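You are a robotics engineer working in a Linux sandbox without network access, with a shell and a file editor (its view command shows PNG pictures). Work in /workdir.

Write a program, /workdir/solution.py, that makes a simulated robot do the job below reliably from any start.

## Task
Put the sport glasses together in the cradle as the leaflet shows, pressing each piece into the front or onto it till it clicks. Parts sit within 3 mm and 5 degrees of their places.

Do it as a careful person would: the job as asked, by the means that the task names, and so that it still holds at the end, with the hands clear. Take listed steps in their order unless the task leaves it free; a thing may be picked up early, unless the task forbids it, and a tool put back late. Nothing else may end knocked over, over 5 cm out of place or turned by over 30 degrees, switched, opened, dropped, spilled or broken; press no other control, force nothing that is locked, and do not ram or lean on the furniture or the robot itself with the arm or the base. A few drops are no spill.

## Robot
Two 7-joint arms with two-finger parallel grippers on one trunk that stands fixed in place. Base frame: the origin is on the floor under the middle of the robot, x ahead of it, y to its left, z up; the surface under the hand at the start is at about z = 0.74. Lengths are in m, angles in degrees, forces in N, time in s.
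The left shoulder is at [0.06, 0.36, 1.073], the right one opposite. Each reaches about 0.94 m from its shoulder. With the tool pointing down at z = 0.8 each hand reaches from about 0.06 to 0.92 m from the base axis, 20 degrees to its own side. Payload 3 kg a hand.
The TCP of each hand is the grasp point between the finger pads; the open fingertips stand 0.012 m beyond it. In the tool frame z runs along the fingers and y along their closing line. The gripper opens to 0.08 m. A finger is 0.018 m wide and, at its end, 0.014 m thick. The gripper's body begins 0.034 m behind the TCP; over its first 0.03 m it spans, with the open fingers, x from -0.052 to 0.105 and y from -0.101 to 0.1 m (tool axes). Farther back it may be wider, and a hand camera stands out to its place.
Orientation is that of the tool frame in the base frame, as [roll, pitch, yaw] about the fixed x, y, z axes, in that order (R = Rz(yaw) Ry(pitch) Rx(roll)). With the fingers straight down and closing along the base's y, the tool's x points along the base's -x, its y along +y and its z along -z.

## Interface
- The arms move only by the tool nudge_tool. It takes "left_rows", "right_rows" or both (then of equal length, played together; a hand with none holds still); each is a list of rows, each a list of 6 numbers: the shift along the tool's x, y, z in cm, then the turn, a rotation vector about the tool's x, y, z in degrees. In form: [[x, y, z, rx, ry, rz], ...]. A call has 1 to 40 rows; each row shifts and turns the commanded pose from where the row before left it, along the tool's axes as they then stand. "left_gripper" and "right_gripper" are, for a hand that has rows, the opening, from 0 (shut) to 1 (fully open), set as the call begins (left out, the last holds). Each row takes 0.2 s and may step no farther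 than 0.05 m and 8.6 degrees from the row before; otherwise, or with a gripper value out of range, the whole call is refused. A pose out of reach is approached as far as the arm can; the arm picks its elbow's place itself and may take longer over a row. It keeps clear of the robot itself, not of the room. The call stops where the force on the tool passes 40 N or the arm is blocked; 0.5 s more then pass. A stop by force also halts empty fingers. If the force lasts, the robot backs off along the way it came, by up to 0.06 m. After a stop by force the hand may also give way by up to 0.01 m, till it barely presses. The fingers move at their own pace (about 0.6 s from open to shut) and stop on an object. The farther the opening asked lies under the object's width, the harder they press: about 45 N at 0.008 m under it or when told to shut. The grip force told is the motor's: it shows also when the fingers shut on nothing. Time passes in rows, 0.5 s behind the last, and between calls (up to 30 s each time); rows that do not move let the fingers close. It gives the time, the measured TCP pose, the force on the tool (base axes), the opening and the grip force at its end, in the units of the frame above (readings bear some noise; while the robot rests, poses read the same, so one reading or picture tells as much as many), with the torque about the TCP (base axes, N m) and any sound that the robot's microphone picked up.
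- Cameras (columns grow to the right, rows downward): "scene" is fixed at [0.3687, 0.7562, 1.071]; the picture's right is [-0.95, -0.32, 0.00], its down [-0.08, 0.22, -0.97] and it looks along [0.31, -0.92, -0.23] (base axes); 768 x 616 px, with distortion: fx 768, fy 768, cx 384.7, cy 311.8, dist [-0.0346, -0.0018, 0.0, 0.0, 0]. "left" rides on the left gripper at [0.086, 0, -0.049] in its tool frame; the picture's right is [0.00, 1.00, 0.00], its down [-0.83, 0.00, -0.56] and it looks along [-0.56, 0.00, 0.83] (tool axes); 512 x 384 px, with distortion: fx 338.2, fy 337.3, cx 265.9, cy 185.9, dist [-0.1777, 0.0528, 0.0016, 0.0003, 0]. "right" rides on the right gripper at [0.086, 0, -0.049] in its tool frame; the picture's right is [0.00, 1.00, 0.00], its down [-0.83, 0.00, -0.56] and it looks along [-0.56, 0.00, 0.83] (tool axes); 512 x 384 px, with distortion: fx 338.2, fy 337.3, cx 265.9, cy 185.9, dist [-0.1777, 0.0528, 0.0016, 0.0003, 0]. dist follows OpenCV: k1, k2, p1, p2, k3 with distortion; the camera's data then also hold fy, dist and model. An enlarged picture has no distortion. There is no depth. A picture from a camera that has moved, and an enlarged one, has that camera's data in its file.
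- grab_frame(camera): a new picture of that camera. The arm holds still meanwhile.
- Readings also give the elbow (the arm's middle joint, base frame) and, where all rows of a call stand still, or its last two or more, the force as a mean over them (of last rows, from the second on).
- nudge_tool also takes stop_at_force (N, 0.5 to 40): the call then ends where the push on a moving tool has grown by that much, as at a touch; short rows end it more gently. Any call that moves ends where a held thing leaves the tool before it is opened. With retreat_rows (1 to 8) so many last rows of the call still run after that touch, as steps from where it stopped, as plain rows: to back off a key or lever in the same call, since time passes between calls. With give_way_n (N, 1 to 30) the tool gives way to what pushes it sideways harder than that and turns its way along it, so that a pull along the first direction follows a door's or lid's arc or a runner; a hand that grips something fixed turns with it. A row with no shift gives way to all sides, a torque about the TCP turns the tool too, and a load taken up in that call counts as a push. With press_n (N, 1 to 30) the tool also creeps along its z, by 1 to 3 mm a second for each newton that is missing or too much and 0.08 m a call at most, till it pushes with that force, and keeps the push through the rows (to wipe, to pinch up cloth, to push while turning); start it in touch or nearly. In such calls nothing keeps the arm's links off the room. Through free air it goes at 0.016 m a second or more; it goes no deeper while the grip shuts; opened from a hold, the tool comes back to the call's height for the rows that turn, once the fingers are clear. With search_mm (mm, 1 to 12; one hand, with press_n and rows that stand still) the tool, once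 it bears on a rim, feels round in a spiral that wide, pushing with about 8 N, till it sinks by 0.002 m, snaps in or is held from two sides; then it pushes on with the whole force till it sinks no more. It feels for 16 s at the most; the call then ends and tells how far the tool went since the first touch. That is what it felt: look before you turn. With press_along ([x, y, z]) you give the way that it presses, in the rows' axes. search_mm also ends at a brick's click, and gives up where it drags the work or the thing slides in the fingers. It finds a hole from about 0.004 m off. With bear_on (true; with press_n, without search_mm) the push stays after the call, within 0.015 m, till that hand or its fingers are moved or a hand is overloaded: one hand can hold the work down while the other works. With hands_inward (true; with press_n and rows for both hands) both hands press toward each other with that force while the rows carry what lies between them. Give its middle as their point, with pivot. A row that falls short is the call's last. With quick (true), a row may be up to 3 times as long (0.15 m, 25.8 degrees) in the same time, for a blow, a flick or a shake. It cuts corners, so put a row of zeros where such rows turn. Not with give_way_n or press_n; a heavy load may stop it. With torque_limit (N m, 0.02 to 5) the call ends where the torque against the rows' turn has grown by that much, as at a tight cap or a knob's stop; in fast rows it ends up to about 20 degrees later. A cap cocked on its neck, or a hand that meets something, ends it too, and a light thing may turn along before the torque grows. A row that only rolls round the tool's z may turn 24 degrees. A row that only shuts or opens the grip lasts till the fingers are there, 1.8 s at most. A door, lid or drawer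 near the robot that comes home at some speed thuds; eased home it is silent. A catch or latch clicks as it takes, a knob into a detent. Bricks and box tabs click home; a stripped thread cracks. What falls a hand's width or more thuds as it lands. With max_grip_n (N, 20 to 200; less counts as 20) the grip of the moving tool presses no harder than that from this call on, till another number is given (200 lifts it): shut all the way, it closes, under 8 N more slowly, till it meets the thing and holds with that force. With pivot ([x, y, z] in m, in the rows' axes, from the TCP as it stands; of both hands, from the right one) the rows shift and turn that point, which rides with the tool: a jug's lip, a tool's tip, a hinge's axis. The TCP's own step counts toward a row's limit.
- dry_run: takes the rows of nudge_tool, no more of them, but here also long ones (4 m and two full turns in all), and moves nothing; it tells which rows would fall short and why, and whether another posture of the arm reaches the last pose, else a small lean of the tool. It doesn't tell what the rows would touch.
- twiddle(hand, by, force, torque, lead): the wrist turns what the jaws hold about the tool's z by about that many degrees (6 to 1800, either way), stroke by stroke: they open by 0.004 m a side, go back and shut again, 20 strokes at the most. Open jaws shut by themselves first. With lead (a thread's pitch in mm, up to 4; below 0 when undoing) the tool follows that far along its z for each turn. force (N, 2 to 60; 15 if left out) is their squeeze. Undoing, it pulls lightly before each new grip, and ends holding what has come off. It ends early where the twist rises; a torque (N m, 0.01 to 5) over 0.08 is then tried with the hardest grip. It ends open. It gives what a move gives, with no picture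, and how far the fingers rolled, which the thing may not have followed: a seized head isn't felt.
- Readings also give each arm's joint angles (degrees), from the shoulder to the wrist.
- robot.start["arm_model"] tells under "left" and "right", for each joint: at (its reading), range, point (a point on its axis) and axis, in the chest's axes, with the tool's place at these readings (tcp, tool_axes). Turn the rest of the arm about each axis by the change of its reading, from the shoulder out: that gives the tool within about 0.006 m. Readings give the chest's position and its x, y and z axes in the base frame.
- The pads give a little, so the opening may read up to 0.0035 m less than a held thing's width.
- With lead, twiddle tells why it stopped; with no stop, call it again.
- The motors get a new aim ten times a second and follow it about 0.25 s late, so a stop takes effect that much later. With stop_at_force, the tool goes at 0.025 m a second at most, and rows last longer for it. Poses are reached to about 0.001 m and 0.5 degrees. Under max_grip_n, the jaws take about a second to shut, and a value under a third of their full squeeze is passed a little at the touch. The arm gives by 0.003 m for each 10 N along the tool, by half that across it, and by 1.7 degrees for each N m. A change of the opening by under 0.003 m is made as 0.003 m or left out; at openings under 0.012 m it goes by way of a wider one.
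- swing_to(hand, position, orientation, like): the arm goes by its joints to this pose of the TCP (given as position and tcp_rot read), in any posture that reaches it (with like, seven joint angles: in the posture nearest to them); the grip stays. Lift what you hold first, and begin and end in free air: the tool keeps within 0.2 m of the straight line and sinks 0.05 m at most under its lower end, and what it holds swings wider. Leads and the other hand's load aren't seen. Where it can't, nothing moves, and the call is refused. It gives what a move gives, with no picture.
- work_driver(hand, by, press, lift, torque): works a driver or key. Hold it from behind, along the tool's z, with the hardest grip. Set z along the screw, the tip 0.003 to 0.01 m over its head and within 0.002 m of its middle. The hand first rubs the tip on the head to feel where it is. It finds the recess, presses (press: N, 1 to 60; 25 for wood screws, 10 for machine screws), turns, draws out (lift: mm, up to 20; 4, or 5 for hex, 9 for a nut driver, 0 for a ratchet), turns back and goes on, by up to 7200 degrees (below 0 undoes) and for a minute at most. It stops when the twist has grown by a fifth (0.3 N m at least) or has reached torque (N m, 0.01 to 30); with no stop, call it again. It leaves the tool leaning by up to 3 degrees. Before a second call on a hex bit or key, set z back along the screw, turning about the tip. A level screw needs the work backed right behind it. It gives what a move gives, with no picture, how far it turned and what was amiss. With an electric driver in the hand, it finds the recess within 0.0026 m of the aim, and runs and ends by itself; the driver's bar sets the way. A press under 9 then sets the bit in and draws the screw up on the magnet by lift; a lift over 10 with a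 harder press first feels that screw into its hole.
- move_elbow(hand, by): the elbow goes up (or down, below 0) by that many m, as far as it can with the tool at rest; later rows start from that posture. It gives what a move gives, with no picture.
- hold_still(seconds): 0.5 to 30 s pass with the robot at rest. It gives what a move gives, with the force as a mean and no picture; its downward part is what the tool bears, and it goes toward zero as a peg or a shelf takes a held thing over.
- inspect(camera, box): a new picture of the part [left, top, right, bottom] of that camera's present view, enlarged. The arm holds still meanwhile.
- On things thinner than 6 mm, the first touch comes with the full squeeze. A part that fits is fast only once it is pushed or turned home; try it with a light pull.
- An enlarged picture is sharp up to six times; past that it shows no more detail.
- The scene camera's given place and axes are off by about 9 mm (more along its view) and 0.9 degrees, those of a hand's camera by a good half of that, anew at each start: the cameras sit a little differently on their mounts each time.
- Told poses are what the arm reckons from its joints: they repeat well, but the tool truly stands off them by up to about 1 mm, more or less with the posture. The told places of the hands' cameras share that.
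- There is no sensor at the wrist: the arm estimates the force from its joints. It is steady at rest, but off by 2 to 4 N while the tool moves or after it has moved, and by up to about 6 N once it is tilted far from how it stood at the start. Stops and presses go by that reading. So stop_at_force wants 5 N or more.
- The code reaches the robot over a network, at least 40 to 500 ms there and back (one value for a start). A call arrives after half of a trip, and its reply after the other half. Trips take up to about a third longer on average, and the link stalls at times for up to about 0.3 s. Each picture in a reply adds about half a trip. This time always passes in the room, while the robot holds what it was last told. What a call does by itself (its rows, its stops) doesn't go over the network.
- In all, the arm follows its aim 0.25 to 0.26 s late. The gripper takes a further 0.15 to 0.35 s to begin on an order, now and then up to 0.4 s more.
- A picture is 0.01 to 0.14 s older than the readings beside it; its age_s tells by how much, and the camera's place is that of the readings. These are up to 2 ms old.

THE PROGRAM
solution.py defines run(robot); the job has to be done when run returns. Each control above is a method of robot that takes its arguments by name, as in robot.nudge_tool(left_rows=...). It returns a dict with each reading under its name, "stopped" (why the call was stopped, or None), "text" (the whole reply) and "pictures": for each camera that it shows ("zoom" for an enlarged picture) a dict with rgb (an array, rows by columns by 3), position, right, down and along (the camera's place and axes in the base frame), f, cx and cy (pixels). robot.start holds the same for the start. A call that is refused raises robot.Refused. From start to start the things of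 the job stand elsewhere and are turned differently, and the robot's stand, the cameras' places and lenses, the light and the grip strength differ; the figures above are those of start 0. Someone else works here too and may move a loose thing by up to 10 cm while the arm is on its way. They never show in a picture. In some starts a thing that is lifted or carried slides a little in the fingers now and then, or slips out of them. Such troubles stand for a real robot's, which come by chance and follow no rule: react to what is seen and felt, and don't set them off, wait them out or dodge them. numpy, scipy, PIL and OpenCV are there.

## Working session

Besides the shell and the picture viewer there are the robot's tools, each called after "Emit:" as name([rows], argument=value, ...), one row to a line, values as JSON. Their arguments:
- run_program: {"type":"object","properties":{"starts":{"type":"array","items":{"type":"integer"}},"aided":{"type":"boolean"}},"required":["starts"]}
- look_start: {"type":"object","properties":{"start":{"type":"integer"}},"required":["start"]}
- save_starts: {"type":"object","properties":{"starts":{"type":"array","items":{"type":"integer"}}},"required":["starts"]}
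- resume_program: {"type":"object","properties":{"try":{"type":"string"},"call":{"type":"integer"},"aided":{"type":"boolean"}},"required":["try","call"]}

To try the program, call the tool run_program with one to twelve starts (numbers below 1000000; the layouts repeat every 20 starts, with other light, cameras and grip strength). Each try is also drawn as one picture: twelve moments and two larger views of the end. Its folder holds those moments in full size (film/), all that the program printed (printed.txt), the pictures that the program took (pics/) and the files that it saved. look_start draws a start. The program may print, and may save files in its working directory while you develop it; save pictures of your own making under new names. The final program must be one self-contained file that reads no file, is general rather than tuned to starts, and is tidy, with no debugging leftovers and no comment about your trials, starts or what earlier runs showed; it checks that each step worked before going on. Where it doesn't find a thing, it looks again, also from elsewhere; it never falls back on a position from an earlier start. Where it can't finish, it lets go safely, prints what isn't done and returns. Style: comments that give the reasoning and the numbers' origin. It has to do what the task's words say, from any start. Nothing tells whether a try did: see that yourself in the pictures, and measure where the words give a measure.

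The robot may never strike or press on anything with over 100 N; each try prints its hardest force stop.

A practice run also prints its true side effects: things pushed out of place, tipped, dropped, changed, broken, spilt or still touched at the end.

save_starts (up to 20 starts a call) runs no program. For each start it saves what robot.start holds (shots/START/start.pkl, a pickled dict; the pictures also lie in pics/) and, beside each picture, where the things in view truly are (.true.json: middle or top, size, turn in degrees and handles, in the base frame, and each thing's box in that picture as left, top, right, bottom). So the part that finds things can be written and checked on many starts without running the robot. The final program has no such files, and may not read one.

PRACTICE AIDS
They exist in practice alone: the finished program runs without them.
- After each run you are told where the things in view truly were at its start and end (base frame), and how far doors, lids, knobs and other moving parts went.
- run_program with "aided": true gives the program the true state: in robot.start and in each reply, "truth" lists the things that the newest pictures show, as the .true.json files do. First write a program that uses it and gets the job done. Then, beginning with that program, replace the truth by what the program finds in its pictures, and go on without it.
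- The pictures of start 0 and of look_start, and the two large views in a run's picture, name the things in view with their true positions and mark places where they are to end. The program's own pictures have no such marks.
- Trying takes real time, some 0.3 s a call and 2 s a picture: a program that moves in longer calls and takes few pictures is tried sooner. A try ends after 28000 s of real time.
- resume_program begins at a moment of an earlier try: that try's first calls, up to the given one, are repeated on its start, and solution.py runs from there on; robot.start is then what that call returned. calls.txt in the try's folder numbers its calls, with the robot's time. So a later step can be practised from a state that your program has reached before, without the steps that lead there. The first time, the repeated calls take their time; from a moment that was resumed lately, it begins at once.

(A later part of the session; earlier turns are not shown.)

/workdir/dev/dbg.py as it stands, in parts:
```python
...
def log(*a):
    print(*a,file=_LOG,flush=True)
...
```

```bash
cd /workdir; cat dev/lg.sh; grep -n "fit check\b\|fit check " runs/018_start2/log.txt | tail -24 | cut -c1-170; echo; grep -n "fit check " runs/018_start1/log.txt | tail -24| cut -c1-170
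```

```text
#!/bin/bash
# lg.sh rundir from to : compact log between call numbers
awk -v a=$2 -v b=$3 '{ if (match($0,/#[0-9]+/)) n=substr($0,RSTART+1,RLENGTH-1)+0; if (n>=a && n<=b) print }' /workdir/runs/$1/log.txt | sed -E "s/ +/ /g; s/\[ /[/g; s/ \]/]/g; s/'stopped': .stopped in row [0-9]+ \([a-z]+ hand\): the force on the tool changed by as much[^']*'?/STOP/; s/\{'stop_at_force': ([0-9.]+)\}/f\1/; s/ t=[0-9]+//; s/(fit [a-z_]+) \[.(p[0-9]+).\] \[[^]]*\]/\1 \2/; s/\. / /g; s/-0 /0 /g" | cut -c1-${4:-170}
520:   fit check ['p0428'] [ 0.01  3.77 14.    0.    0.   -0.15] by [-0.85 -0.96  0.    0.    0.   -0.01] share 0.93
521:   fit check ['p0428'] [ 0.01  3.77 14.    0.    0.   -0.15] by [-0.86 -0.96  0.    0.    0.   -0.01] share 0.93
522:   fit check ['p0428'] [ 0.01  3.77 14.    0.    0.   -0.15] by [-0.86 -0.96  0.    0.    0.   -0.01] share 0.93
550:   fit check ['p0447'] [ 156.79 -174.67    3.92   71.57  -65.6   -65.6 ] by [ 0.59  1.01  0.   -0.    0.    0.09] share 1.00
551:   fit check ['p0447'] [ 156.79 -174.67    3.92   71.57  -65.6   -65.6 ] by [0.59 1.01 0.   0.   0.   0.09] share 1.00
552:   fit check ['p0447'] [ 156.79 -174.67    3.92   71.57  -65.6   -65.6 ] by [ 0.59  1.01  0.   -0.    0.    0.09] share 1.00
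833:   fit check ['p0607'] [ -78.95 -151.99    5.4     0.      0.    -44.72] by [ 1.55 -0.24  0.    0.    0.    0.11] share 1.00
834:   fit check ['p0607'] [ -78.95 -151.99    5.4     0.      0.    -44.72] by [ 1.55 -0.24  0.    0.    0.    0.11] share 1.00
835:   fit check ['p0607'] [ -78.95 -151.99    5.4     0.      0.    -44.72] by [ 1.56 -0.24  0.    0.    0.    0.11] share 1.00
854:   fit check ['p0619'] [-0.84  2.8  14.    0.    0.   -0.16] by [-0.2  -0.71  0.    0.    0.   -1.15] share 0.11
855:   fit check ['p0619'] [-0.84  2.8  14.    0.    0.   -0.16] by [-0.82 -3.61  0.    0.    0.   -1.99] share 0.53
856:   fit check ['p0619'] [-0.84  2.8  14.    0.    0.   -0.16] by [-0.81 -3.61  0.    0.    0.   -1.99] share 0.52
885:   fit check ['p0638'] [  45.15 -187.74    3.93  -16.36  118.9  -118.9 ] by [ 0.43  0.14  0.   -0.    0.   -0.1 ] share 0.95
886:   fit check ['p0638'] [  45.15 -187.74    3.93  -16.36  118.9  -118.9 ] by [ 0.43  0.14  0.   -0.    0.   -0.1 ] share 0.97
887:   fit check ['p0638'] [  45.15 -187.74    3.93  -16.36  118.9  -118.9 ] by [ 0.43  0.14  0.    0.    0.   -0.09] share 0.97
924:   fit check ['p0674'] [  -0.67 -154.13    5.4    -0.     -0.   -133.62] by [-1.02 -0.1   0.    0.    0.   -0.57] share 0.98
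925:   fit check ['p0674'] [  -0.67 -154.13    5.4    -0.     -0.   -133.62] by [-1.02 -0.1   0.    0.    0.   -0.57] share 0.98
926:   fit check ['p0674'] [  -0.67 -154.13    5.4    -0.     -0.   -133.62] by [-1.02 -0.1   0.    0.    0.   -0.57] share 0.98
945:   fit check ['p0686'] [-1.67 -0.81 14.    0.    0.   -2.14] by [-2.05 -0.65  0.    0.    0.   -1.18] share 0.41
946:   fit check ['p0686'] [-1.67 -0.81 14.    0.    0.   -2.14] by [-2.05 -0.65  0.    0.    0.   -1.18] share 0.40
947:   fit check ['p0686'] [-1.67 -0.81 14.    0.    0.   -2.14] by [-2.08 -0.65  0.    0.    0.   -1.18] share 0.41
961:   fit check ['p0691'] [-1.67 -0.81 14.    0.    0.   -2.14] by [-1.78 -0.86  0.    0.    0.   -1.14] share 0.40
962:   fit check ['p0691'] [-1.67 -0.81 14.    0.    0.   -2.14] by [-2.08 -0.85  0.    0.    0.   -1.13] share 0.40
963:   fit check ['p0691'] [-1.67 -0.81 14.    0.    0.   -2.14] by [-1.71 -0.87  0.    0.    0.   -1.16] share 0.40

747:   fit check ['p0613'] [142.5  15.5   2.2   0.    0.    0. ] by [-0.2  -0.18  0.    0.1   0.05  0.49] share 0.83
748:   fit check ['p0613'] [142.5  15.5   2.2   0.    0.    0. ] by [-0.19 -0.19  0.    0.08  0.04  0.47] share 0.85
749:   fit check ['p0613'] [142.5  15.5   2.2   0.    0.    0. ] by [-0.19 -0.19  0.    0.08  0.04  0.39] share 0.85
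768:   fit check ['p0625'] [ 0.73  4.29 14.    0.    0.   -0.47] by [-0.19  0.95  0.    0.    0.    0.59] share 0.69
769:   fit check ['p0625'] [ 0.73  4.29 14.    0.    0.   -0.47] by [-0.2   0.95  0.    0.    0.    0.59] share 0.69
770:   fit check ['p0625'] [ 0.73  4.29 14.    0.    0.   -0.47] by [-0.19  0.95  0.    0.    0.    0.58] share 0.69
797:   fit check ['p0643'] [227.5  15.5   2.2   0.    0.    0. ] by [ 0.78  1.02  0.   -0.11 -1.21 -1.93] share 0.86
798:   fit check ['p0643'] [227.5  15.5   2.2   0.    0.    0. ] by [ 0.86  1.02  0.   -0.09 -1.37 -2.61] share 0.86
799:   fit check ['p0643'] [227.5  15.5   2.2   0.    0.    0. ] by [ 0.78  1.02  0.   -0.11 -1.22 -1.95] share 0.86
818:   fit check ['p0655'] [ 0.53  5.24 14.    0.    0.    0.12] by [-1.52 -0.5   0.    0.    0.   -0.2 ] share 0.65
819:   fit check ['p0655'] [ 0.53  5.24 14.    0.    0.    0.12] by [-1.52 -0.5   0.    0.    0.   -0.2 ] share 0.65
820:   fit check ['p0655'] [ 0.53  5.24 14.    0.    0.    0.12] by [-1.51 -0.49  0.    0.    0.   -0.21] share 0.66
846:   fit check ['p0672'] [142.5  95.5   2.3   0.    0.    0. ] by [-0.72 -0.19  0.    0.93  2.96 -0.7 ] share 0.63
847:   fit check ['p0672'] [142.5  95.5   2.3   0.    0.    0. ] by [-0.62 -0.16  0.    0.27  3.01 -0.4 ] share 0.71
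848:   fit check ['p0672'] [142.5  95.5   2.3   0.    0.    0. ] by [-0.64 -0.23  0.    0.26  3.01 -0.4 ] share 0.71
856:   fit check ['p0676'] [141.88  95.34   2.3    0.27   3.01  -0.4 ] by [-0.07  0.26  0.    0.39  0.01  0.49] share 0.65
857:   fit check ['p0676'] [141.88  95.34   2.3    0.27   3.01  -0.4 ] by [-0.08  0.28  0.    0.38  0.02  0.51] share 0.64
858:   fit check ['p0676'] [141.88  95.34   2.3    0.27   3.01  -0.4 ] by [-0.02  0.08  0.    0.5  -0.1   0.24] share 0.63
878:   fit check ['p0688'] [-0.98  4.75 14.    0.    0.   -0.09] by [-0.38 -0.82  0.    0.    0.   -0.16] share 0.45
879:   fit check ['p0688'] [-0.98  4.75 14.    0.    0.   -0.09] by [-0.39 -0.83  0.    0.    0.   -0.18] share 0.45
880:   fit check ['p0688'] [-0.98  4.75 14.    0.    0.   -0.09] by [-0.38 -0.83  0.    0.    0.   -0.18] share 0.45
898:   fit check ['p0694'] [-0.98  4.75 14.    0.    0.   -0.09] by [-0.28 -0.96  0.    0.    0.   -0.13] share 0.44
899:   fit check ['p0694'] [-0.98  4.75 14.    0.    0.   -0.09] by [-0.27 -0.96  0.    0.    0.   -0.12] share 0.44
900:   fit check ['p0694'] [-0.98  4.75 14.    0.    0.   -0.09] by [-0.28 -0.96  0.    0.    0.   -0.12] share 0.44
```

View /workdir/runs/018_start18/film.png

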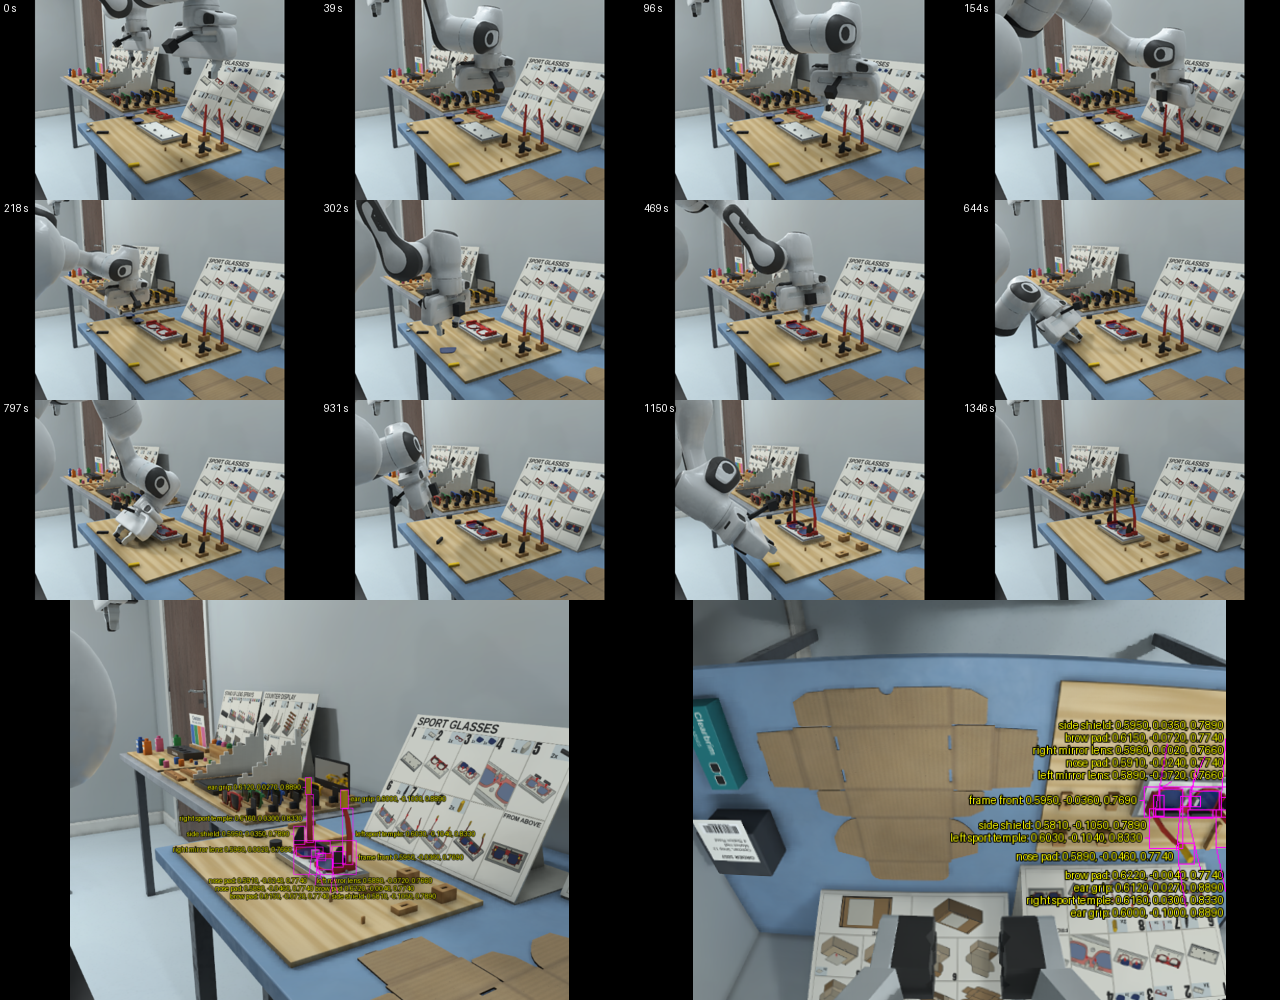

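```bash
cd /workdir; dev/lg.sh 018_start2 428 442 230; echo; dev/lg.sh 018_start2 619 632 230
```

```text
> feel_in nose pad #428
 #429 l move 4 to [7.89 -2.34 56.57 -90.85 15 -0.07] err [0.8 -0.2 0.1] F [1.2 -1.3 1.7] w 14.3 27.6 
 #430 l move 4 to [7.29 -2.22 49.49 -90.86 14.95 0.05] err [-0.6 -0.5 -0.7] F [1.5 0.6 1.1] w 14.7 26.7 
 #431 l move 3 to [8.4 -1.87 46.65 -90.85 14.95 0.07] err [-0.6 0.1 0.] F [-1.2 -3 1.6] w 14.7 27.7 
 #432 l move 3 to [8.33 -2.32 43.55 -90.84 14.95 0.11] err [-0.4 0.4 -0.8] F [0.4 0.2 1.8] w 14.7 27.4 
 #433 l touch 17 to [8.18 -2.64 30.2 -90.84 14.96 0.14] err [0.1 0.8 9.1] F [-0.9 -0.5 1.] w 14.7 26.6 f6.0 {STOP}
 SEARCH {'stopped': None, 'time_s': 658.2, "left joints allow a turn about the tool's z of": [140.0, -210.0], 'the left tool went since the first touch': [-0.0043, 0.0098, 0.0]}
 #434 l feel_in 2 to [8.23 -2.36 39.28 -90.84 14.96 0.14] err [-8.9 -5 -3.3] F [7.8 -4.7 9.5] w 14.7 26.7 {'press_n': 10, 'search_mm': 4, 'press_along': [-0.25882586671191044, -0.0011990583638589773, 0.9659232541852745]} {'the lef
< feel_in True [-81.41 -154.62 5.45 0 0 0.9] 
 #435 l touch 31 to [-0.62 -7.32 11.97 -91.46 14.37 0.08] err [0.2 0.1 22.9] F [1.7 -1 1.8] w 14.7 26.8 f18.20937830012955 {STOP, 'heard': 'snap'}
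 #436 l jaws 4 to [-0.62 -7.32 34.87 -91.46 14.37 0.08] err [0 0.8 -0.3] F [0 0.3 1.3] w 21.7 0.1 
 #437 l jaws 1 to [-0.62 -7.32 34.87 -91.46 14.37 0.08] err [0 0.8 -0.3] F [0.1 0.5 1.4] w 21.7 0.0 
 #438 l move 3 to [-0.62 -7.32 59.87 -91.46 14.37 0.08] err [0 0.7 -0.4] F [1.2 -1 -0.] w 21.7 0.0 
 #439 l move 1 to [-0.67 -6.63 79.47 -91.51 14.27 -0.11] err [-0.5 -0.1 -0.3] F [1.2 -0.3 2.2] w 21.7 0.2 
< insert None [1.96 -7.05 24.28 0.03 -0.73 -0.82] 
< handle None [1.96 -7.05 24.28 0.03 -0.73 -0.82] 
> handle brow pad #439
 dry #440 {'stopped': None, 'right hand would fall short': 'row 2, 3, 4, 5, 6, 7, 8, 9 (row 2: the arm would meet the other arm; short by 0.027 m and 6.0 degrees; no clear posture reaches the last pose from here; it does with the 
PLAN #439 brow pad r [150 -175 15 95 50 0.] -> [-73 -148 15 135 -27 0.] G [0 11.1 7.] w 44.0 56.0 False dry 1 2.8s
> pick brow pad #440
 #442 l move 16 to [-400 -250 450 0 0 0.] err [-0.5 -0.1 -0.] F [0.2 -1.1 1.1] w 21.7 0.1 

> feel_in brow pad #619
 #620 r move 4 to [-36.63 23.88 54.31 87.88 0 -0.03] err [-0.2 -0.9 0.1] F [-0.4 0.1 -0.] w 7.0 27.1 
 #621 r move 4 to [-36.47 24.56 47.27 87.7 -0.02 -0.08] err [-0.5 -0.4 0.1] F [-1.2 0 1.5] w 7.0 27.0 
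 #622 r move 4 to [-36.25 24.15 43.74 87.68 -0.01 -0.05] err [-0.6 -0.1 -0.2] F [-1.6 0 0.1] w 7.0 26.7 
 #623 r move 3 to [-36.17 23.97 41.45 87.67 0 -0.04] err [-0.6 0.1 0.] F [-1.6 0 0.6] w 7.0 27.0 
 #624 r touch 18 to [-36.19 23.83 27.3 87.65 0 -0.02] err [-0.2 0.5 11.3] F [-0.6 -0.3 -0.3] w 7.0 26.9 f6.0 {STOP}
 SEARCH {'stopped': 'stopped in row 2 (right hand): it sank and bears again, or is held from two sides; the commanded pose is now the measured one', 'time_s': 792.4, "right joints allow a turn about the tool's z of": [180.0, -170.
 #625 r feel_in 2 to [-36.26 23.95 38.57 87.65 0 -0.02] err [-2.8 -2.3 -4.3] F [0.3 -0.7 -0.4] w 7.3 27.1 {'press_n': 10, 'search_mm': 4, 'press_along': [9.374773016847365e-08, -0.00046691372319703135, 0.9999998909937775]} {'stopp
< feel_in True [-77.39 -152.22 5.4 0 0 -44.61] 
 #626 r touch 31 to [-39.06 21.63 10.27 87.59 1.23 -0.46] err [-2.1 2.4 22.6] F [-0.3 -0.6 1.9] w 7.3 27.4 f25.40046850924425 {STOP}
 #627 r jaws 4 to [-39.06 21.63 32.86 87.59 1.23 -0.46] err [-2.2 2.2 -1.] F [-1.7 -1.7 -0.4] w 13.3 0.0 
 #628 r jaws 1 to [-39.06 21.63 32.86 87.59 1.23 -0.46] err [-2.2 2.3 -1.] F [-1.6 -1.7 -0.2] w 13.3 0.0 
 #629 r move 3 to [-39.06 21.63 57.86 87.59 1.23 -0.46] err [-1.8 2.1 -0.9] F [-0.7 -1.8 -1.2] w 13.3 0.1 
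 #630 r move 1 to [-40.83 23.76 76.97 87.6 0.43 -0.06] err [0.2 0.1 -0.] F [-0.4 -0.8 0.2] w 13.3 0.1 
< insert None [-41.23 24.04 24.5 -0.05 -0.43 -2.42] 
< handle None [-41.23 24.04 24.5 -0.05 -0.43 -2.42] 
> handle brow pad #630
 dry #631 {'stopped': None, 'left hand would fall short': 'row 3, 4, 5, 6, 7, 8, 9, 10, 11 (row 3: the arm would meet the other arm; short by 0.03 m and 9.0 degrees; no clear posture reaches the last pose from here; it does with t
PLAN #630 brow pad l [47 -194 15 -164 50 0.] -> [-7 -148 15 -135 -27 0.] G [0 -11.1 7.] w 44.0 56.0 False dry 1 2.2s
> pick brow pad #631
```

```bash
cd /workdir; for s in 2 9 13 1 18; do echo == $s; grep -E "^> insert|OFFSET|SEARCH|^< feel_in|^<! insert|^> press_home|^< check_hold" runs/018_start$s/log.txt | sed -E 's/< check_hold None \[[^]]*\]/ hold/; s/(< feel_in \w+).*/\1/; s/ +/ /g' | cut -c1-260 | tr '\n' ' ' | sed 's/> insert/\n/g'; echo; done
```

```text
== 2

 front #140  hold TRUE-est [-0.1 0.1 -0.9] tilt 0 yaw 0 < feel_in True 
 lens #175  hold TRUE-est [-0.2 -0.7 -0.8] tilt 0 yaw 0 < feel_in True > press_home lens #188 
 lens #210  hold TRUE-est [-1.1 -0.2 -1.5] tilt 10 yaw -1 < feel_in True > press_home lens #223 
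 nose pad #320  hold TRUE-est [-1.1 -1.4 0.1] tilt 0 yaw 180 OFFSET [1.81 0.85 0. ]  SEARCH {'stopped': 'stopped in row 2 (right hand): it sank and bears again, or is held from two sides; the commanded pose is now the measured one', 'time_s': 493.2, "right joints allow a turn about the tool's z of": [180.0, -180.0], 'the right tool went since < feel_in True 
 nose pad #424  hold TRUE-est [ 0.6 -0.3 -0.2] tilt 1 yaw 180  SEARCH {'stopped': None, 'time_s': 658.2, "left joints allow a turn about the tool's z of": [140.0, -210.0], 'the left tool went since the first touch': [-0.0043, 0.0098, 0.0]} < feel_in True 
 brow pad #615  hold TRUE-est [-1.6 -1. -0.4] tilt 1 yaw -0 OFFSET [-1.99 0.18 0. ]  SEARCH {'stopped': 'stopped in row 2 (right hand): it sank and bears again, or is held from two sides; the commanded pose is now the measured one', 'time_s': 792.4, "right joints allow a turn about the tool's z of": [180.0, -170.0], 'the right tool went since < feel_in True 
 brow pad #682  hold TRUE-est [ 1.5 -0.6 -1.4] tilt 1 yaw -2 <! insert Trouble('the front is not where it was') 
 brow pad #687  hold TRUE-est [ 1.1 -0.4 -1.3] tilt 1 yaw -2 <! insert Trouble('the front is not where it was') 
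== 9

 front #132  hold TRUE-est [0.5 0.4 0.3] tilt 0 yaw -0 < feel_in True 
 lens #199  hold TRUE-est [-1.1 -0.5 -1.1] tilt 2 yaw -0 < feel_in True > press_home lens #212 
 lens #238  hold TRUE-est [-0.6 -0.6 0.3] tilt 0 yaw -1 < feel_in True > press_home lens #251 
 nose pad #311  hold TRUE-est [ 0.6 -0.1 -0.5] tilt 1 yaw 1 OFFSET [-1.69 -1.08 0. ]  SEARCH {'stopped': 'stopped in row 2 (left hand): it sank and bears again, or is held from two sides; the commanded pose is now the measured one', 'time_s': 529.3, "left joints allow a turn about the tool's z of": [180.0, -190.0], 'the left tool went since th < feel_in True > press_home nose pad #326 <! insert Trouble('the nose pad did not click') 
== 13

 front #190  hold TRUE-est [-0.7 0.8 0.1] tilt 0 yaw -0 < feel_in True 
 lens #223  hold TRUE-est [ 1.4 -0.4 -0.7] tilt 1 yaw -1 < feel_in True > press_home lens #236 
 lens #258  hold TRUE-est [-0.3 -0.3 -1.6] tilt 1 yaw 0 < feel_in True > press_home lens #271 
 nose pad #368  hold TRUE-est [-0.5 0.4 -0.1] tilt 0 yaw -0 OFFSET [0.36 1.97 0. ]  SEARCH {'stopped': 'stopped in row 2 (left hand): it sank and bears again, or is held from two sides; the commanded pose is now the measured one', 'time_s': 538.5, "left joints allow a turn about the tool's z of": [180.0, -190.0], 'the left tool went since th < feel_in True 
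 nose pad #472  hold TRUE-est [ 0.7 -0.5 -0.6] tilt 0 yaw 179 < feel_in True 
 brow pad #575  hold TRUE-est [-0.1 0.3 0.6] tilt 0 yaw 180 OFFSET [0.28 1.98 0. ]  SEARCH {'stopped': 'stopped in row 2 (left hand): it sank and bears again, or is held from two sides; the commanded pose is now the measured one', 'time_s': 843.8, "left joints allow a turn about the tool's z of": [170.0, -190.0], 'the left tool went since th < feel_in True 
 brow pad #679  hold TRUE-est [ 0.5 -0.3 0.2] tilt 0 yaw 180  SEARCH {'stopped': 'stopped in row 2 (right hand): it sank and bears again, or is held from two sides; the commanded pose is now the measured one', 'time_s': 990.2, "right joints allow a turn about the tool's z of": [210.0, -140.0], 'the right tool went since < feel_in True 
 side shield #706  hold TRUE-est [ 0.3 -0.1 -1.1] tilt 1 yaw 0 OFFSET [-0.05 -2. 0. ]  SEARCH {'stopped': 'stopped in row 2 (right hand): it sank and bears again, or is held from two sides; the commanded pose is now the measured one', 'time_s': 1027.0, "right joints allow a turn about the tool's z of": [110.0, -230.0], 'the right tool went sinc < feel_in True 
 side shield #735  hold TRUE-est [ 0.3 -0.1 -0.6] tilt 0 yaw 0  SEARCH {'stopped': 'stopped in row 2 (right hand): it sank and bears again, or is held from two sides; the commanded pose is now the measured one', 'time_s': 1063.1, "right joints allow a turn about the tool's z of": [130.0, -210.0], 'the right tool went sinc < feel_in True 
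 temple #840  hold TRUE-est [ 0.5 -0.5 -0.2] tilt 1 yaw 0 OFFSET [ 1.82 -0.83 0. ]  SEARCH {'stopped': None, 'time_s': 1215.0, "right joints allow a turn about the tool's z of": [120.0, -230.0], 'the right tool went since the first touch': [-0.0004, 0.0, -0.0023]} < feel_in False <! insert Trouble('the temple did not go in') 
 temple #852  hold TRUE-est [-0.1 -2.3 1. ] tilt 3 yaw 0  SEARCH {'stopped': None, 'time_s': 1244.3, "right joints allow a turn about the tool's z of": [120.0, -230.0], 'the right tool went since the first touch': [0.0003, 0.001, -0.0012]} < feel_in False <! insert Trouble('the temple did not go in') 
== 1

 front #176  hold TRUE-est [-0.3 2.3 1.1] tilt 0 yaw -0 < feel_in True 
 lens #207  hold TRUE-est [-0.2 0.6 0.4] tilt 0 yaw 1 < feel_in True > press_home lens #220 
 lens #242  hold TRUE-est [0.6 0.8 0.1] tilt 0 yaw -0 < feel_in True > press_home lens #255 
 nose pad #317  hold TRUE-est [-0.1 0.6 -0.4] tilt 0 yaw 180 OFFSET [1.97 0.35 0. ]  SEARCH {'stopped': 'stopped in row 2 (left hand): it sank and bears again, or is held from two sides; the commanded pose is now the measured one', 'time_s': 542.5, "left joints allow a turn about the tool's z of": [150.0, -200.0], 'the left tool went since th < feel_in True 
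 nose pad #423  hold TRUE-est [-0.7 0.4 0.7] tilt 0 yaw 181 < feel_in True 
 brow pad #529  hold TRUE-est [-0.2 -0.2 0.5] tilt 0 yaw 1 OFFSET [ 1.97 -0.34 0. ]  SEARCH {'stopped': 'stopped in row 2 (left hand): it sank and bears again, or is held from two sides; the commanded pose is now the measured one', 'time_s': 926.2, "left joints allow a turn about the tool's z of": [130.0, -210.0], 'the left tool went since th < feel_in True 
 brow pad #594  hold TRUE-est [-0. -0.1 0.7] tilt 1 yaw -0  SEARCH {'stopped': 'stopped in row 2 (left hand): it sank and bears again, or is held from two sides; the commanded pose is now the measured one', 'time_s': 1038.9, "left joints allow a turn about the tool's z of": [130.0, -210.0], 'the left tool went since t < feel_in True 
 side shield #621  hold TRUE-est [ 0. -0.1 -0.1] tilt 1 yaw -0 OFFSET [-1.03 -1.71 0. ] < feel_in True 
 side shield #651  hold TRUE-est [ 1.1 -0.3 -1.1] tilt 0 yaw -0  SEARCH {'stopped': 'stopped in row 2 (right hand): it sank and bears again, or is held from two sides; the commanded pose is now the measured one', 'time_s': 1133.8, "right joints allow a turn about the tool's z of": [100.0, -260.0], 'the right tool went sinc < feel_in True 
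 temple #684  hold TRUE-est [ 1.3 1.7 -0.5] tilt 0 yaw -0 <! insert Trouble('the front is not where it was') 
 temple #690  hold TRUE-est [ 0.5 1.2 -0.9] tilt 1 yaw -0 <! insert Trouble('the front is not where it was') 
== 18

 front #132  hold TRUE-est [-0.1 -0. 0.1] tilt 0 yaw 1 < feel_in True 
 lens #283  hold TRUE-est [ 1.1 0.3 -0.3] tilt 0 yaw 1 < feel_in True > press_home lens #296 
 lens #341  hold TRUE-est [-0.2 -0.4 0.5] tilt 0 yaw -0 < feel_in True > press_home lens #354 
 nose pad #414  hold TRUE-est [ 0.2 -0.1 0.3] tilt 0 yaw 179 OFFSET [ 2. -0.12 0. ]  SEARCH {'stopped': 'stopped in row 2 (right hand): it sank and bears again, or is held from two sides; the commanded pose is now the measured one', 'time_s': 568.6, "right joints allow a turn about the tool's z of": [200.0, -190.0], 'the right tool went since < feel_in True 
 nose pad #518  hold TRUE-est [ 0.8 -0.5 -0.4] tilt 0 yaw 1  SEARCH {'stopped': 'stopped in row 2 (left hand): it sank and bears again, or is held from two sides; the commanded pose is now the measured one', 'time_s': 711.1, "left joints allow a turn about the tool's z of": [180.0, -200.0], 'the left tool went since th < feel_in True 
 brow pad #622  hold TRUE-est [ 0.9 -0. -0. ] tilt 0 yaw -1 OFFSET [-1.33 1.49 0. ]  SEARCH {'stopped': 'stopped in row 2 (right hand): it sank and bears again, or is held from two sides; the commanded pose is now the measured one', 'time_s': 868.7, "right joints allow a turn about the tool's z of": [200.0, -150.0], 'the right tool went since < feel_in True 
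 brow pad #687  hold TRUE-est [ 0.6 0.6 -0.1] tilt 0 yaw 0  SEARCH {'stopped': None, 'time_s': 972.9, "right joints allow a turn about the tool's z of": [210.0, -150.0], 'the right tool went since the first touch': [0.0003, -0.0055, -0.0036]} < feel_in True 
 side shield #714  hold TRUE-est [ 0.8 -0.2 -5.3] tilt 2 yaw 0 OFFSET [-2. 0.02 0. ]  SEARCH {'stopped': 'stopped in row 2 (right hand): it sank and bears again, or is held from two sides; the commanded pose is now the measured one', 'time_s': 1008.1, "right joints allow a turn about the tool's z of": [110.0, -230.0], 'the right tool went sinc < feel_in True 
 side shield #743  hold TRUE-est [ 1.2 -0.4 -0.5] tilt 1 yaw 0 < feel_in True 
 temple #775  hold TRUE-est [ 0.9 0. -1.8] tilt 1 yaw 0 OFFSET [ 1.59 -1.21 0. ]  SEARCH {'stopped': 'stopped in row 2 (right hand): it sank and bears again, or is held from two sides; the commanded pose is now the measured one', 'time_s': 1089.9, "right joints allow a turn about the tool's z of": [110.0, -230.0], 'the right tool went sinc < feel_in True 
 temple #808  hold TRUE-est [ 0.5 1.4 -0.8] tilt 1 yaw 0 < feel_in True 
 ear grip #839  hold TRUE-est [0.3 0.1 0.5] tilt 0 yaw 181 OFFSET [1.39 1.44 0. ]  SEARCH {'stopped': None, 'time_s': 1194.9, "left joints allow a turn about the tool's z of": [170.0, -230.0], 'the left tool went since the first touch': [0.0003, -0.0011, 0.0001]} < feel_in False <! insert Trouble('the ear grip did not go in') 
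 ear grip #854  hold TRUE-est [ 0.3 -0.1 -0.3] tilt 0 yaw 180  SEARCH {'stopped': 'stopped in row 2 (left hand): it sank and bears again, or is held from two sides; the commanded pose is now the measured one', 'time_s': 1212.1, "left joints allow a turn about the tool's z of": [160.0, -230.0], 'the left tool went since t < feel_in True 
 ear grip #930  hold TRUE-est [ 0.4 0.2 -0.9] tilt 1 yaw 0  SEARCH {'stopped': 'stopped in row 2 (right hand): it sank and bears again, or is held from two sides; the commanded pose is now the measured one', 'time_s': 1333.3, "right joints allow a turn about the tool's z of": [250.0, -170.0], 'the right tool went sinc < feel_in True 
```

```bash
cd /workdir; cat > dev/ins.py <<'E'
import sys,re,numpy as np
np.set_printoptions(precision=1,suppress=True,linewidth=200,floatmode='fixed')
for run in sys.argv[1:]:
    print('==',run); cur=None
    for l in open('/workdir/runs/%s/log.txt'%run):
        if l.startswith('OFFSET'): off=l.strip()
        if l.startswith('> insert'): off=''
        if l.startswith('> feel_in') and 'lens' not in l and 'front' not in l: cur=[l[10:].strip()]; P=[]
        m=re.match(r'\s+#(\d+) t=\S+ (\w) (\w+) \d+ to \[(.*?)\] err \[(.*?)\] F \[(.*?)\]',l)
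        if m and cur:
            to,err,F=(np.array(m.group(k).split(),float) for k in(4,5,6))
            if m.group(3) in('touch','feel_in'):
                if not P: goal=to[:3]+[0,0,5]; cur.append('%s y%.0f t%.0f'%(m.group(2),to[3],to[4]))
                P.append(to[:3]+err-goal); cur.append(m.group(3)[0]+str(P[-1]).replace('  ',' ')+('*' if 'snap' in l else ''))
        if cur and (l.startswith('< insert') or l.startswith('<! insert') or l.startswith('> press_home')): print(*cur,off); cur=None
E
python3 dev/ins.py 018_start{2,9,13,1,18}
```

```text
== 018_start2
nose pad #324 r y90 t9 t[-0.7 0.8 5.7] f[-3.1 -1.4 -0.2] t[-3.0 -0.9 -1.1]* OFFSET [1.81 0.85 0.  ]
nose pad #428 l y-91 t15 t[0.1 0.8 4.1] f[-8.8 -4.7 0.8] t[-8.6 -4.6 -0.3]* 
brow pad #619 r y88 t0 t[-0.2 0.5 6.3] f[-2.9 -2.2 2.0]* t[-5.0 0.2 0.6] OFFSET [-1.99  0.18  0.  ]
== 018_start9
nose pad #315 l y-89 t25 t[-0.3 0.9 6.6] f[-5.2 3.1 0.1] t[-4.1 3.9 -0.1] OFFSET [-1.69 -1.08  0.  ]
== 018_start13
nose pad #372 l y-90 t5 t[0.0 0.1 6.5] f[-0.7 -2.6 0.4]* t[-0.2 -1.9 -2.4] OFFSET [0.36 1.97 0.  ]
nose pad #476 r y90 t20 t[ 0.0 -0.3 0.9]* t[-0.6 0.0 0.4] 
brow pad #579 l y-90 t-0 t[-0.3 0.5 6.4] f[-0.3 -1.4 0.4]* t[ 0.0 -0.5 0.3] OFFSET [0.28 1.98 0.  ]
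brow pad #683 r y91 t10 t[0.0 0.3 5.2] f[-0.3 1.0 0.7]* t[-0.5 1.3 0.6] 
side shield #710 r y1 t5 t[-0.4 1.2 7.6] f[-0.5 2.0 1.7] t[-0.9 3.1 0.4]* OFFSET [-0.05 -2.    0.  ]
side shield #739 r y0 t5 t[-0.7 0.7 8.0] f[0.3 1.0 1.1]* t[-0.1 1.9 1.3] 
temple #844 r y1 t6 t[0.2 0.9 8.8] f[0.5 1.1 6.4] OFFSET [ 1.82 -0.83  0.  ]
temple #856 r y2 t7 t[-0.4 0.5 6.9] f[-1.4 1.4 5.7] 
== 018_start1
nose pad #321 l y-89 t20 t[0.0 0.4 7.2] f[-2.2 -0.5 1.4]* t[-1.3 0.2 1.1] OFFSET [1.97 0.35 0.  ]
nose pad #427 l y-90 t12 t[ 0.4 -0.4 2.6] t[1.1 0.0 1.2]* 
brow pad #533 l y-91 t5 t[-1.2 0.4 5.6] f[-0.4 0.2 0.9]* t[-0.2 0.7 0.9] OFFSET [ 1.97 -0.34  0.  ]
brow pad #598 l y-91 t0 t[ 0.4 -0.1 5.4] f[-0.2 -0.1 0.7]* t[0.4 0.4 0.8] 
side shield #625 l y0 t-10 t[0.8 0.9 2.9] t[0.8 1.3 1.2]* OFFSET [-1.03 -1.71  0.  ]
side shield #655 r y1 t1 t[0.3 0.6 8.3] f[1.0 0.9 2.7] t[1.2 2.0 1.0]* 
== 018_start18
nose pad #418 r y90 t10 t[-0.1 0.0 6.1] f[-3.2 0.2 0.4]* t[-3.2 0.2 0.4] OFFSET [ 2.   -0.12  0.  ]
nose pad #522 l y-90 t10 t[0.2 1.0 5.3] f[0.7 1.1 0.4]* t[1.0 1.3 0.4] 
brow pad #626 r y92 t10 t[-0.1 -0.5 5.8] f[ 1.2 -1.5 -0.1]* t[ 0.6 -1.0 -0.1] OFFSET [-1.33  1.49  0.  ]
brow pad #691 r y92 t10 t[0.0 0.1 5.5] f[5.1 1.2 1.9] t[5.1 0.9 1.0]* 
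side shield #718 r y1 t5 t[ 0.4 0.8 12.5] f[ 0.6 -0.0 5.7]* t[0.2 1.4 5.4] OFFSET [-2.    0.02  0.  ]
side shield #747 r y1 t5 t[-0.4 -0.5 1.7] t[-0.2 -0.1 0.4]* 
temple #779 r y-0 t11 t[-0.8 0.0 7.7] f[-3.4 2.1 -0.1] t[-3.3 3.5 -1.4]* OFFSET [ 1.59 -1.21  0.  ]
temple #812 r y-0 t10 t[-1.2 0.3 0.6] t[-0.8 1.2 -0.8]* 
ear grip #846 l y-90 t-40 t[-0.3 0.2 22.1] f[ 0.8 0.9 22.1] OFFSET [1.39 1.44 0.  ]
ear grip #861 l y-90 t-40 t[ 1.2 -0.3 21.5] f[1.4 0.6 0.1] t[ 1.2 1.7 -1.1]* 
ear grip #937 r y90 t-50 t[ 0.4 0.4 24.8] f[-1.6 0.2 1.6] t[-1.3 0.5 0.4]* 
```

```bash
cd /workdir; dev/lg.sh 018_start13 818 875 200 | grep -v "jaws\|dry"; cat dev/show.py
```

```text
 #819 r move 15 to [-99.86 -119.88 87.13 150 -18 0.] err [-0.1 0 -0.] F [-1.4 0.5 -1.4] w 18.0 0.1 
 pic p0820 right look
 #823 r move 31 to [-140.14 -190.12 87.13 -30 -18 0.] err [0 0.6 -0.1] F [1.1 0.9 -0.6] w 18.0 0.0 
 pic p0824 right look
< measure True [-120.07 -155.13 3.71 -35.42 -84.85 -35.42] TRUE-est [0.8 -0.2 -0.2] tilt 90 yaw 88
< handle None [-120.07 -155.13 3.71 -35.42 -84.85 -35.42] 
> handle temple #824
> pick temple #825
 #827 r move 12 to [149.4 89.76 169.79 0 5 0.] err [1 0 -0.4] F [-0.6 -1.6 -1.] w 18.0 0.0 
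> check temple #827
 pic p0828 right check
 fit check p0828 by [-0.06 0.11 0 -0.28 0.82 -0.33] share 0.18
 fit check p0828 by [-0.97 -0.25 0 0.54 2.9 0.31] share 0.63
 fit check p0828 by [-1.1 -0.32 0 0.42 3.01 0.06] share 0.65
< check True [141.4 95.18 2.3 0.42 3.01 0.06] TRUE-est [0.4 1.3 -0.4] tilt 4 yaw 0
< pick False [141.4 95.18 2.3 0.42 3.01 0.06] 
> pick temple #829
 #831 r move 3 to [154.73 88.55 169.21 0.07 4.57 -3.01] err [0 0.4 0.2] F [-1.4 -0.6 -0.1] w 18.0 0.0 
> check temple #831
 pic p0832 right check
 fit check p0832 by [-0.28 1.4 0 0.26 0.2 -1.3] share 0.71
 fit check p0832 by [-1.05 0.37 0 -0.3 0.62 -1.61] share 0.61
 fit check p0832 by [-1.05 0.43 0 -0.26 0.62 -1.67] share 0.61
< check True [141.12 96.59 2.3 0.72 3.21 -1.24] TRUE-est [0.6 0.4 -0.4] tilt 4 yaw 0
 #833 r move 4 to [156.07 89.06 148.09 -1.22 4.32 -3.22] err [0 0.1 0.1] F [-1.3 -0.2 -1.2] w 18.0 0.0 
 #834 r move 4 to [155.4 88.99 136.02 -1.22 4.17 -3.38] err [-0.5 -0.7 -0.5] F [-1.6 -0.1 0.7] w 18.0 0.0 
 #835 r move 3 to [155.34 89.57 128.55 -1.2 4.14 -3.35] err [0.2 0.2 0.5] F [-0.5 -0.4 -0.8] w 18.0 0.0 
 #836 r touch 7 to [154.57 88.87 123.77 -1.18 4.11 -3.32] err [0.2 -0.6 -0.1] F [-1.4 -1.1 -0.7] w 18.0 0.1 f5.0 
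 #839 r move 3 to [154.57 88.87 143.77 -1.18 4.11 -3.32] err [0.5 -0.6 0.] F [-0.9 -2.3 -0.2] w 3.2 31.9 
 #840 r move 2 to [154.67 88.74 168.78 -1.17 4.11 -3.36] err [0.2 -0.6 0.] F [0.9 0.2 0.1] w 3.2 31.9 
< pick True [141.12 96.59 2.3 0.72 3.21 -1.24] 
> insert temple #840
 #842 r move 9 to [-64.24 14.29 185.74 -0.05 5 0.] err [-0.4 -0.4 -0.1] F [-0.1 -1.4 -1.6] w 3.2 32.0 
> check_hold temple #842
 pic p0843 right check_hold
 fit check_hold p0843 by [0.61 1.9 0.06 0.91 -0.26 -0.53] share 0.63
< check_hold None [141.12 96.59 2.3 0.72 3.21 -1.24] TRUE-est [0.5 -0.5 -0.2] tilt 1 yaw 0
> check front #843
 pic p0844 right check
 fit check p0844 by [0.03 -1.15 0 0 0 0.69] share 0.57
 fit check p0844 by [0.02 -1.29 0 0 0 0.5] share 0.60
 fit check p0844 by [0.02 -1.29 0 0 0 0.5] share 0.60
< check True [-0.63 2.87 14 0 0 0.45] TRUE-est [0.6 0.8 -0.6] tilt 0 yaw 1
OFFSET [1.82 -0.83 0.]
> feel_in temple #844
 #845 r move 4 to [-62.47 11.7 164.77 0.97 5.91 -0.26] err [0.1 -0.2 -0.8] F [-2.1 -1 -1.4] w 3.2 32.0 
 #846 r move 3 to [-62.53 11.86 158.4 1.05 5.68 -0.21] err [0 -0.1 0.1] F [1.2 -0.4 -1.2] w 3.2 31.5 
 #847 r move 4 to [-62.38 11.35 154.16 1.01 5.68 -0.23] err [-0.4 0 -0.5] F [-1 -1.8 -0.2] w 3.2 31.9 
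 #848 r move 3 to [-61.83 11.48 152.11 0.98 5.7 -0.27] err [-0.1 0.3 0.4] F [-1.2 -1.6 -0.] w 3.2 31.6 
 #849 r touch 21 to [-62.1 11.04 135.42 0.96 5.7 -0.3] err [0.2 0.9 13.8] F [0.4 -0.7 -0.8] w 3.2 31.7 f6.0 {STOP}
 SEARCH {'stopped': None, 'time_s': 1215.0, "right joints allow a turn about the tool's z of": [120.0, -230.0], 'the right tool went since the first touch': [-0.0004, 0.0, -0.0023]}
 #850 r feel_in 2 to [-61.89 11.45 149.21 0.96 5.7 -0.3] err [0.3 0.7 -2.4] F [-0.5 -1.2 9.2] w 3.2 31.6 {'press_n': 10, 'search_mm': 4, 'press_along': [-0.10291557792966032, -0.004542114060931419, 0.
< feel_in False [141.12 96.59 2.3 0.72 3.21 -1.24] 
<! insert Trouble('the temple did not go in')
> recover temple #850
 #851 r recover 3 to [-61.6 12.18 146.8 1.46 5.49 -0.52] err [0 -0.1 -0.2] F [-0.4 -1.2 8.6] w 3.2 32.1 
 #852 r recover 4 to [-61.6 12.18 181.8 1.46 5.49 -0.52] err [-0.7 -1 -4.3] F [-0.5 -1.3 -1.] w 3.2 32.5 
< recover None [141.12 96.59 2.3 0.72 3.21 -1.24] 
> insert temple #852
 #854 r move 4 to [-64.29 12.53 185.77 0.97 5.91 -0.26] err [-0.3 -1.2 -4.1] F [-1.8 -1 -0.1] w 3.2 31.7 
> check_hold temple #854
 pic p0855 right check_hold
 fit check_hold p0855 by [-0.66 3.12 1.04 1.51 0.35 -0.57] share 0.75
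< check_hold None [141.12 96.59 2.3 0.72 3.21 -1.24] TRUE-est [-0.1 -2.3 1.] tilt 3 yaw 0
> check front #855
 pic p0856 right check
 fit check p0856 by [0.84 0.51 0 0 0 0.34] share 0.59
 fit check p0856 by [0.82 0.62 0 0 0 0.51] share 0.57
 fit check p0856 by [0.82 0.63 0 0 0 0.51] share 0.57
< check True [0.21 3.39 14 0 0 0.79] TRUE-est [0.7 0.3 -0.6] tilt 0 yaw 1
> feel_in temple #856
 #857 r move 4 to [-63.53 12.8 163.98 1.88 7.42 0.07] err [-0.2 0.6 -0.9] F [-1.2 0.1 0.4] w 3.2 31.7 
 #858 r move 3 to [-63.46 12.52 157.42 1.9 7.43 -0.03] err [0.3 0 -1.] F [-1 -2.2 -0.4] w 3.2 31.9 
 #859 r move 3 to [-63.35 12.99 154.15 1.9 7.45 -0.06] err [0 0.8 0.] F [-1.4 -2.1 -1.2] w 3.2 31.7 
 #860 r move 4 to [-62.96 12.59 150.92 1.89 7.48 -0.1] err [-0.3 0.6 0.1] F [-1.2 -0.2 -0.3] w 3.2 32.1 
 #861 r touch 21 to [-62.7 12.49 134.89 1.89 7.49 -0.12] err [-0.4 0.5 11.9] F [-1.5 -1.3 -0.1] w 3.2 31.7 f6.0 {STOP}
 SEARCH {'stopped': None, 'time_s': 1244.3, "right joints allow a turn about the tool's z of": [120.0, -230.0], 'the right tool went since the first touch': [0.0003, 0.001, -0.0012]}
 #862 r feel_in 2 to [-62.94 12.66 146.8 1.89 7.49 -0.12] err [-1.2 1.2 -1.2] F [3.2 -1.1 8.2] w 3.2 31.7 {'press_n': 10, 'search_mm': 4, 'press_along': [-0.12906672082082987, 0.0013021227701062476, 0
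< feel_in False [141.12 96.59 2.3 0.72 3.21 -1.24] 
<! insert Trouble('the temple did not go in')
> recover temple #862
 #863 r recover 3 to [-64.1 13.84 145.59 2.94 7.19 0.28] err [-0.3 0 -0.] F [2.7 -0.8 7.9] w 3.2 31.8 
 #864 r recover 4 to [-64.1 13.84 180.59 2.94 7.19 0.28] err [0.1 -1 -4.3] F [-0.1 -0.4 -0.8] w 3.2 32.2 
< recover None [141.12 96.59 2.3 0.72 3.21 -1.24] 
> put_down temple #864
 #866 r move 10 to [154.65 88.54 168.12 -0.13 6.67 -3.13] err [1.6 -4.3 -6.2] F [-0.4 0.2 0.3] w 3.2 31.6 
 #867 r move 3 to [154.65 88.54 147.12 -0.13 6.67 -3.13] err [-0.9 0.2 -0.3] F [1.1 1 -0.4] w 3.2 32.4 
 #868 r move 3 to [155.08 88.43 133.27 -0.12 6.61 -3.19] err [-0.1 1.4 4.9] F [-0.8 -3.2 9.1] w 3.2 32.1 
 #869 r touch 32 to [154.72 87.53 109.84 -0.1 6.47 -3.23] err [0.4 1.9 28.4] F [-1.4 -1.4 0.2] w 3.2 31.5 f5.0 {STOP}
 #872 r move 3 to [155.1 89.09 163.22 -0.1 6.47 -3.23] err [-0.5 0.1 -0.2] F [-1.4 -0.2 -1.] w 10.1 0.1 
 #873 r move 1 to [154.6 89.22 183 -0.15 6.3 -3.2] err [0.2 -0.4 -0.7] F [-0.3 -0.8 -0.9] w 10.1 0.0 
< put_down None [141.12 96.59 2.3 0.72 3.21 -1.24] 
> measure temple #873
# show.py run scale cols n... : pictures with the best fitted model
from off import *
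r='/workdir/runs/'+sys.argv[1]; F=pickle.load(open(r+'/fits.pkl','rb')); cr,P=the_kit(); P=P+[cr]; ims=[]
for n in map(int,sys.argv[4:]):
    v=load(r,n); C=[f for f in F if v.name==f[0][-1] and f[2] is not None]
    if C: f=max(C,key=lambda f:f[4]); ims.append(draw(v,P[f[2]].outlines,f[3],sc=float(sys.argv[2])))
    else: ims.append(draw(v,sc=float(sys.argv[2])))
mont(ims,int(sys.argv[3]))
```

```bash
cd /workdir/dev; python3 show.py 018_start13 1.4 2 843 844 855 832; cp ../v/m.png ../v/a.png; python3 show.py 018_start1 1.4 2 687 688; cp ../v/m.png ../v/b.png;  python3 show.py 018_start2 1.4 2 619 686; python3 -c "
import cv2,numpy as np
cv2.imwrite('../v/m.png',np.vstack([cv2.imread('../v/b.png'),cv2.imread('../v/m.png')]))"
```

```text
(no output)
```

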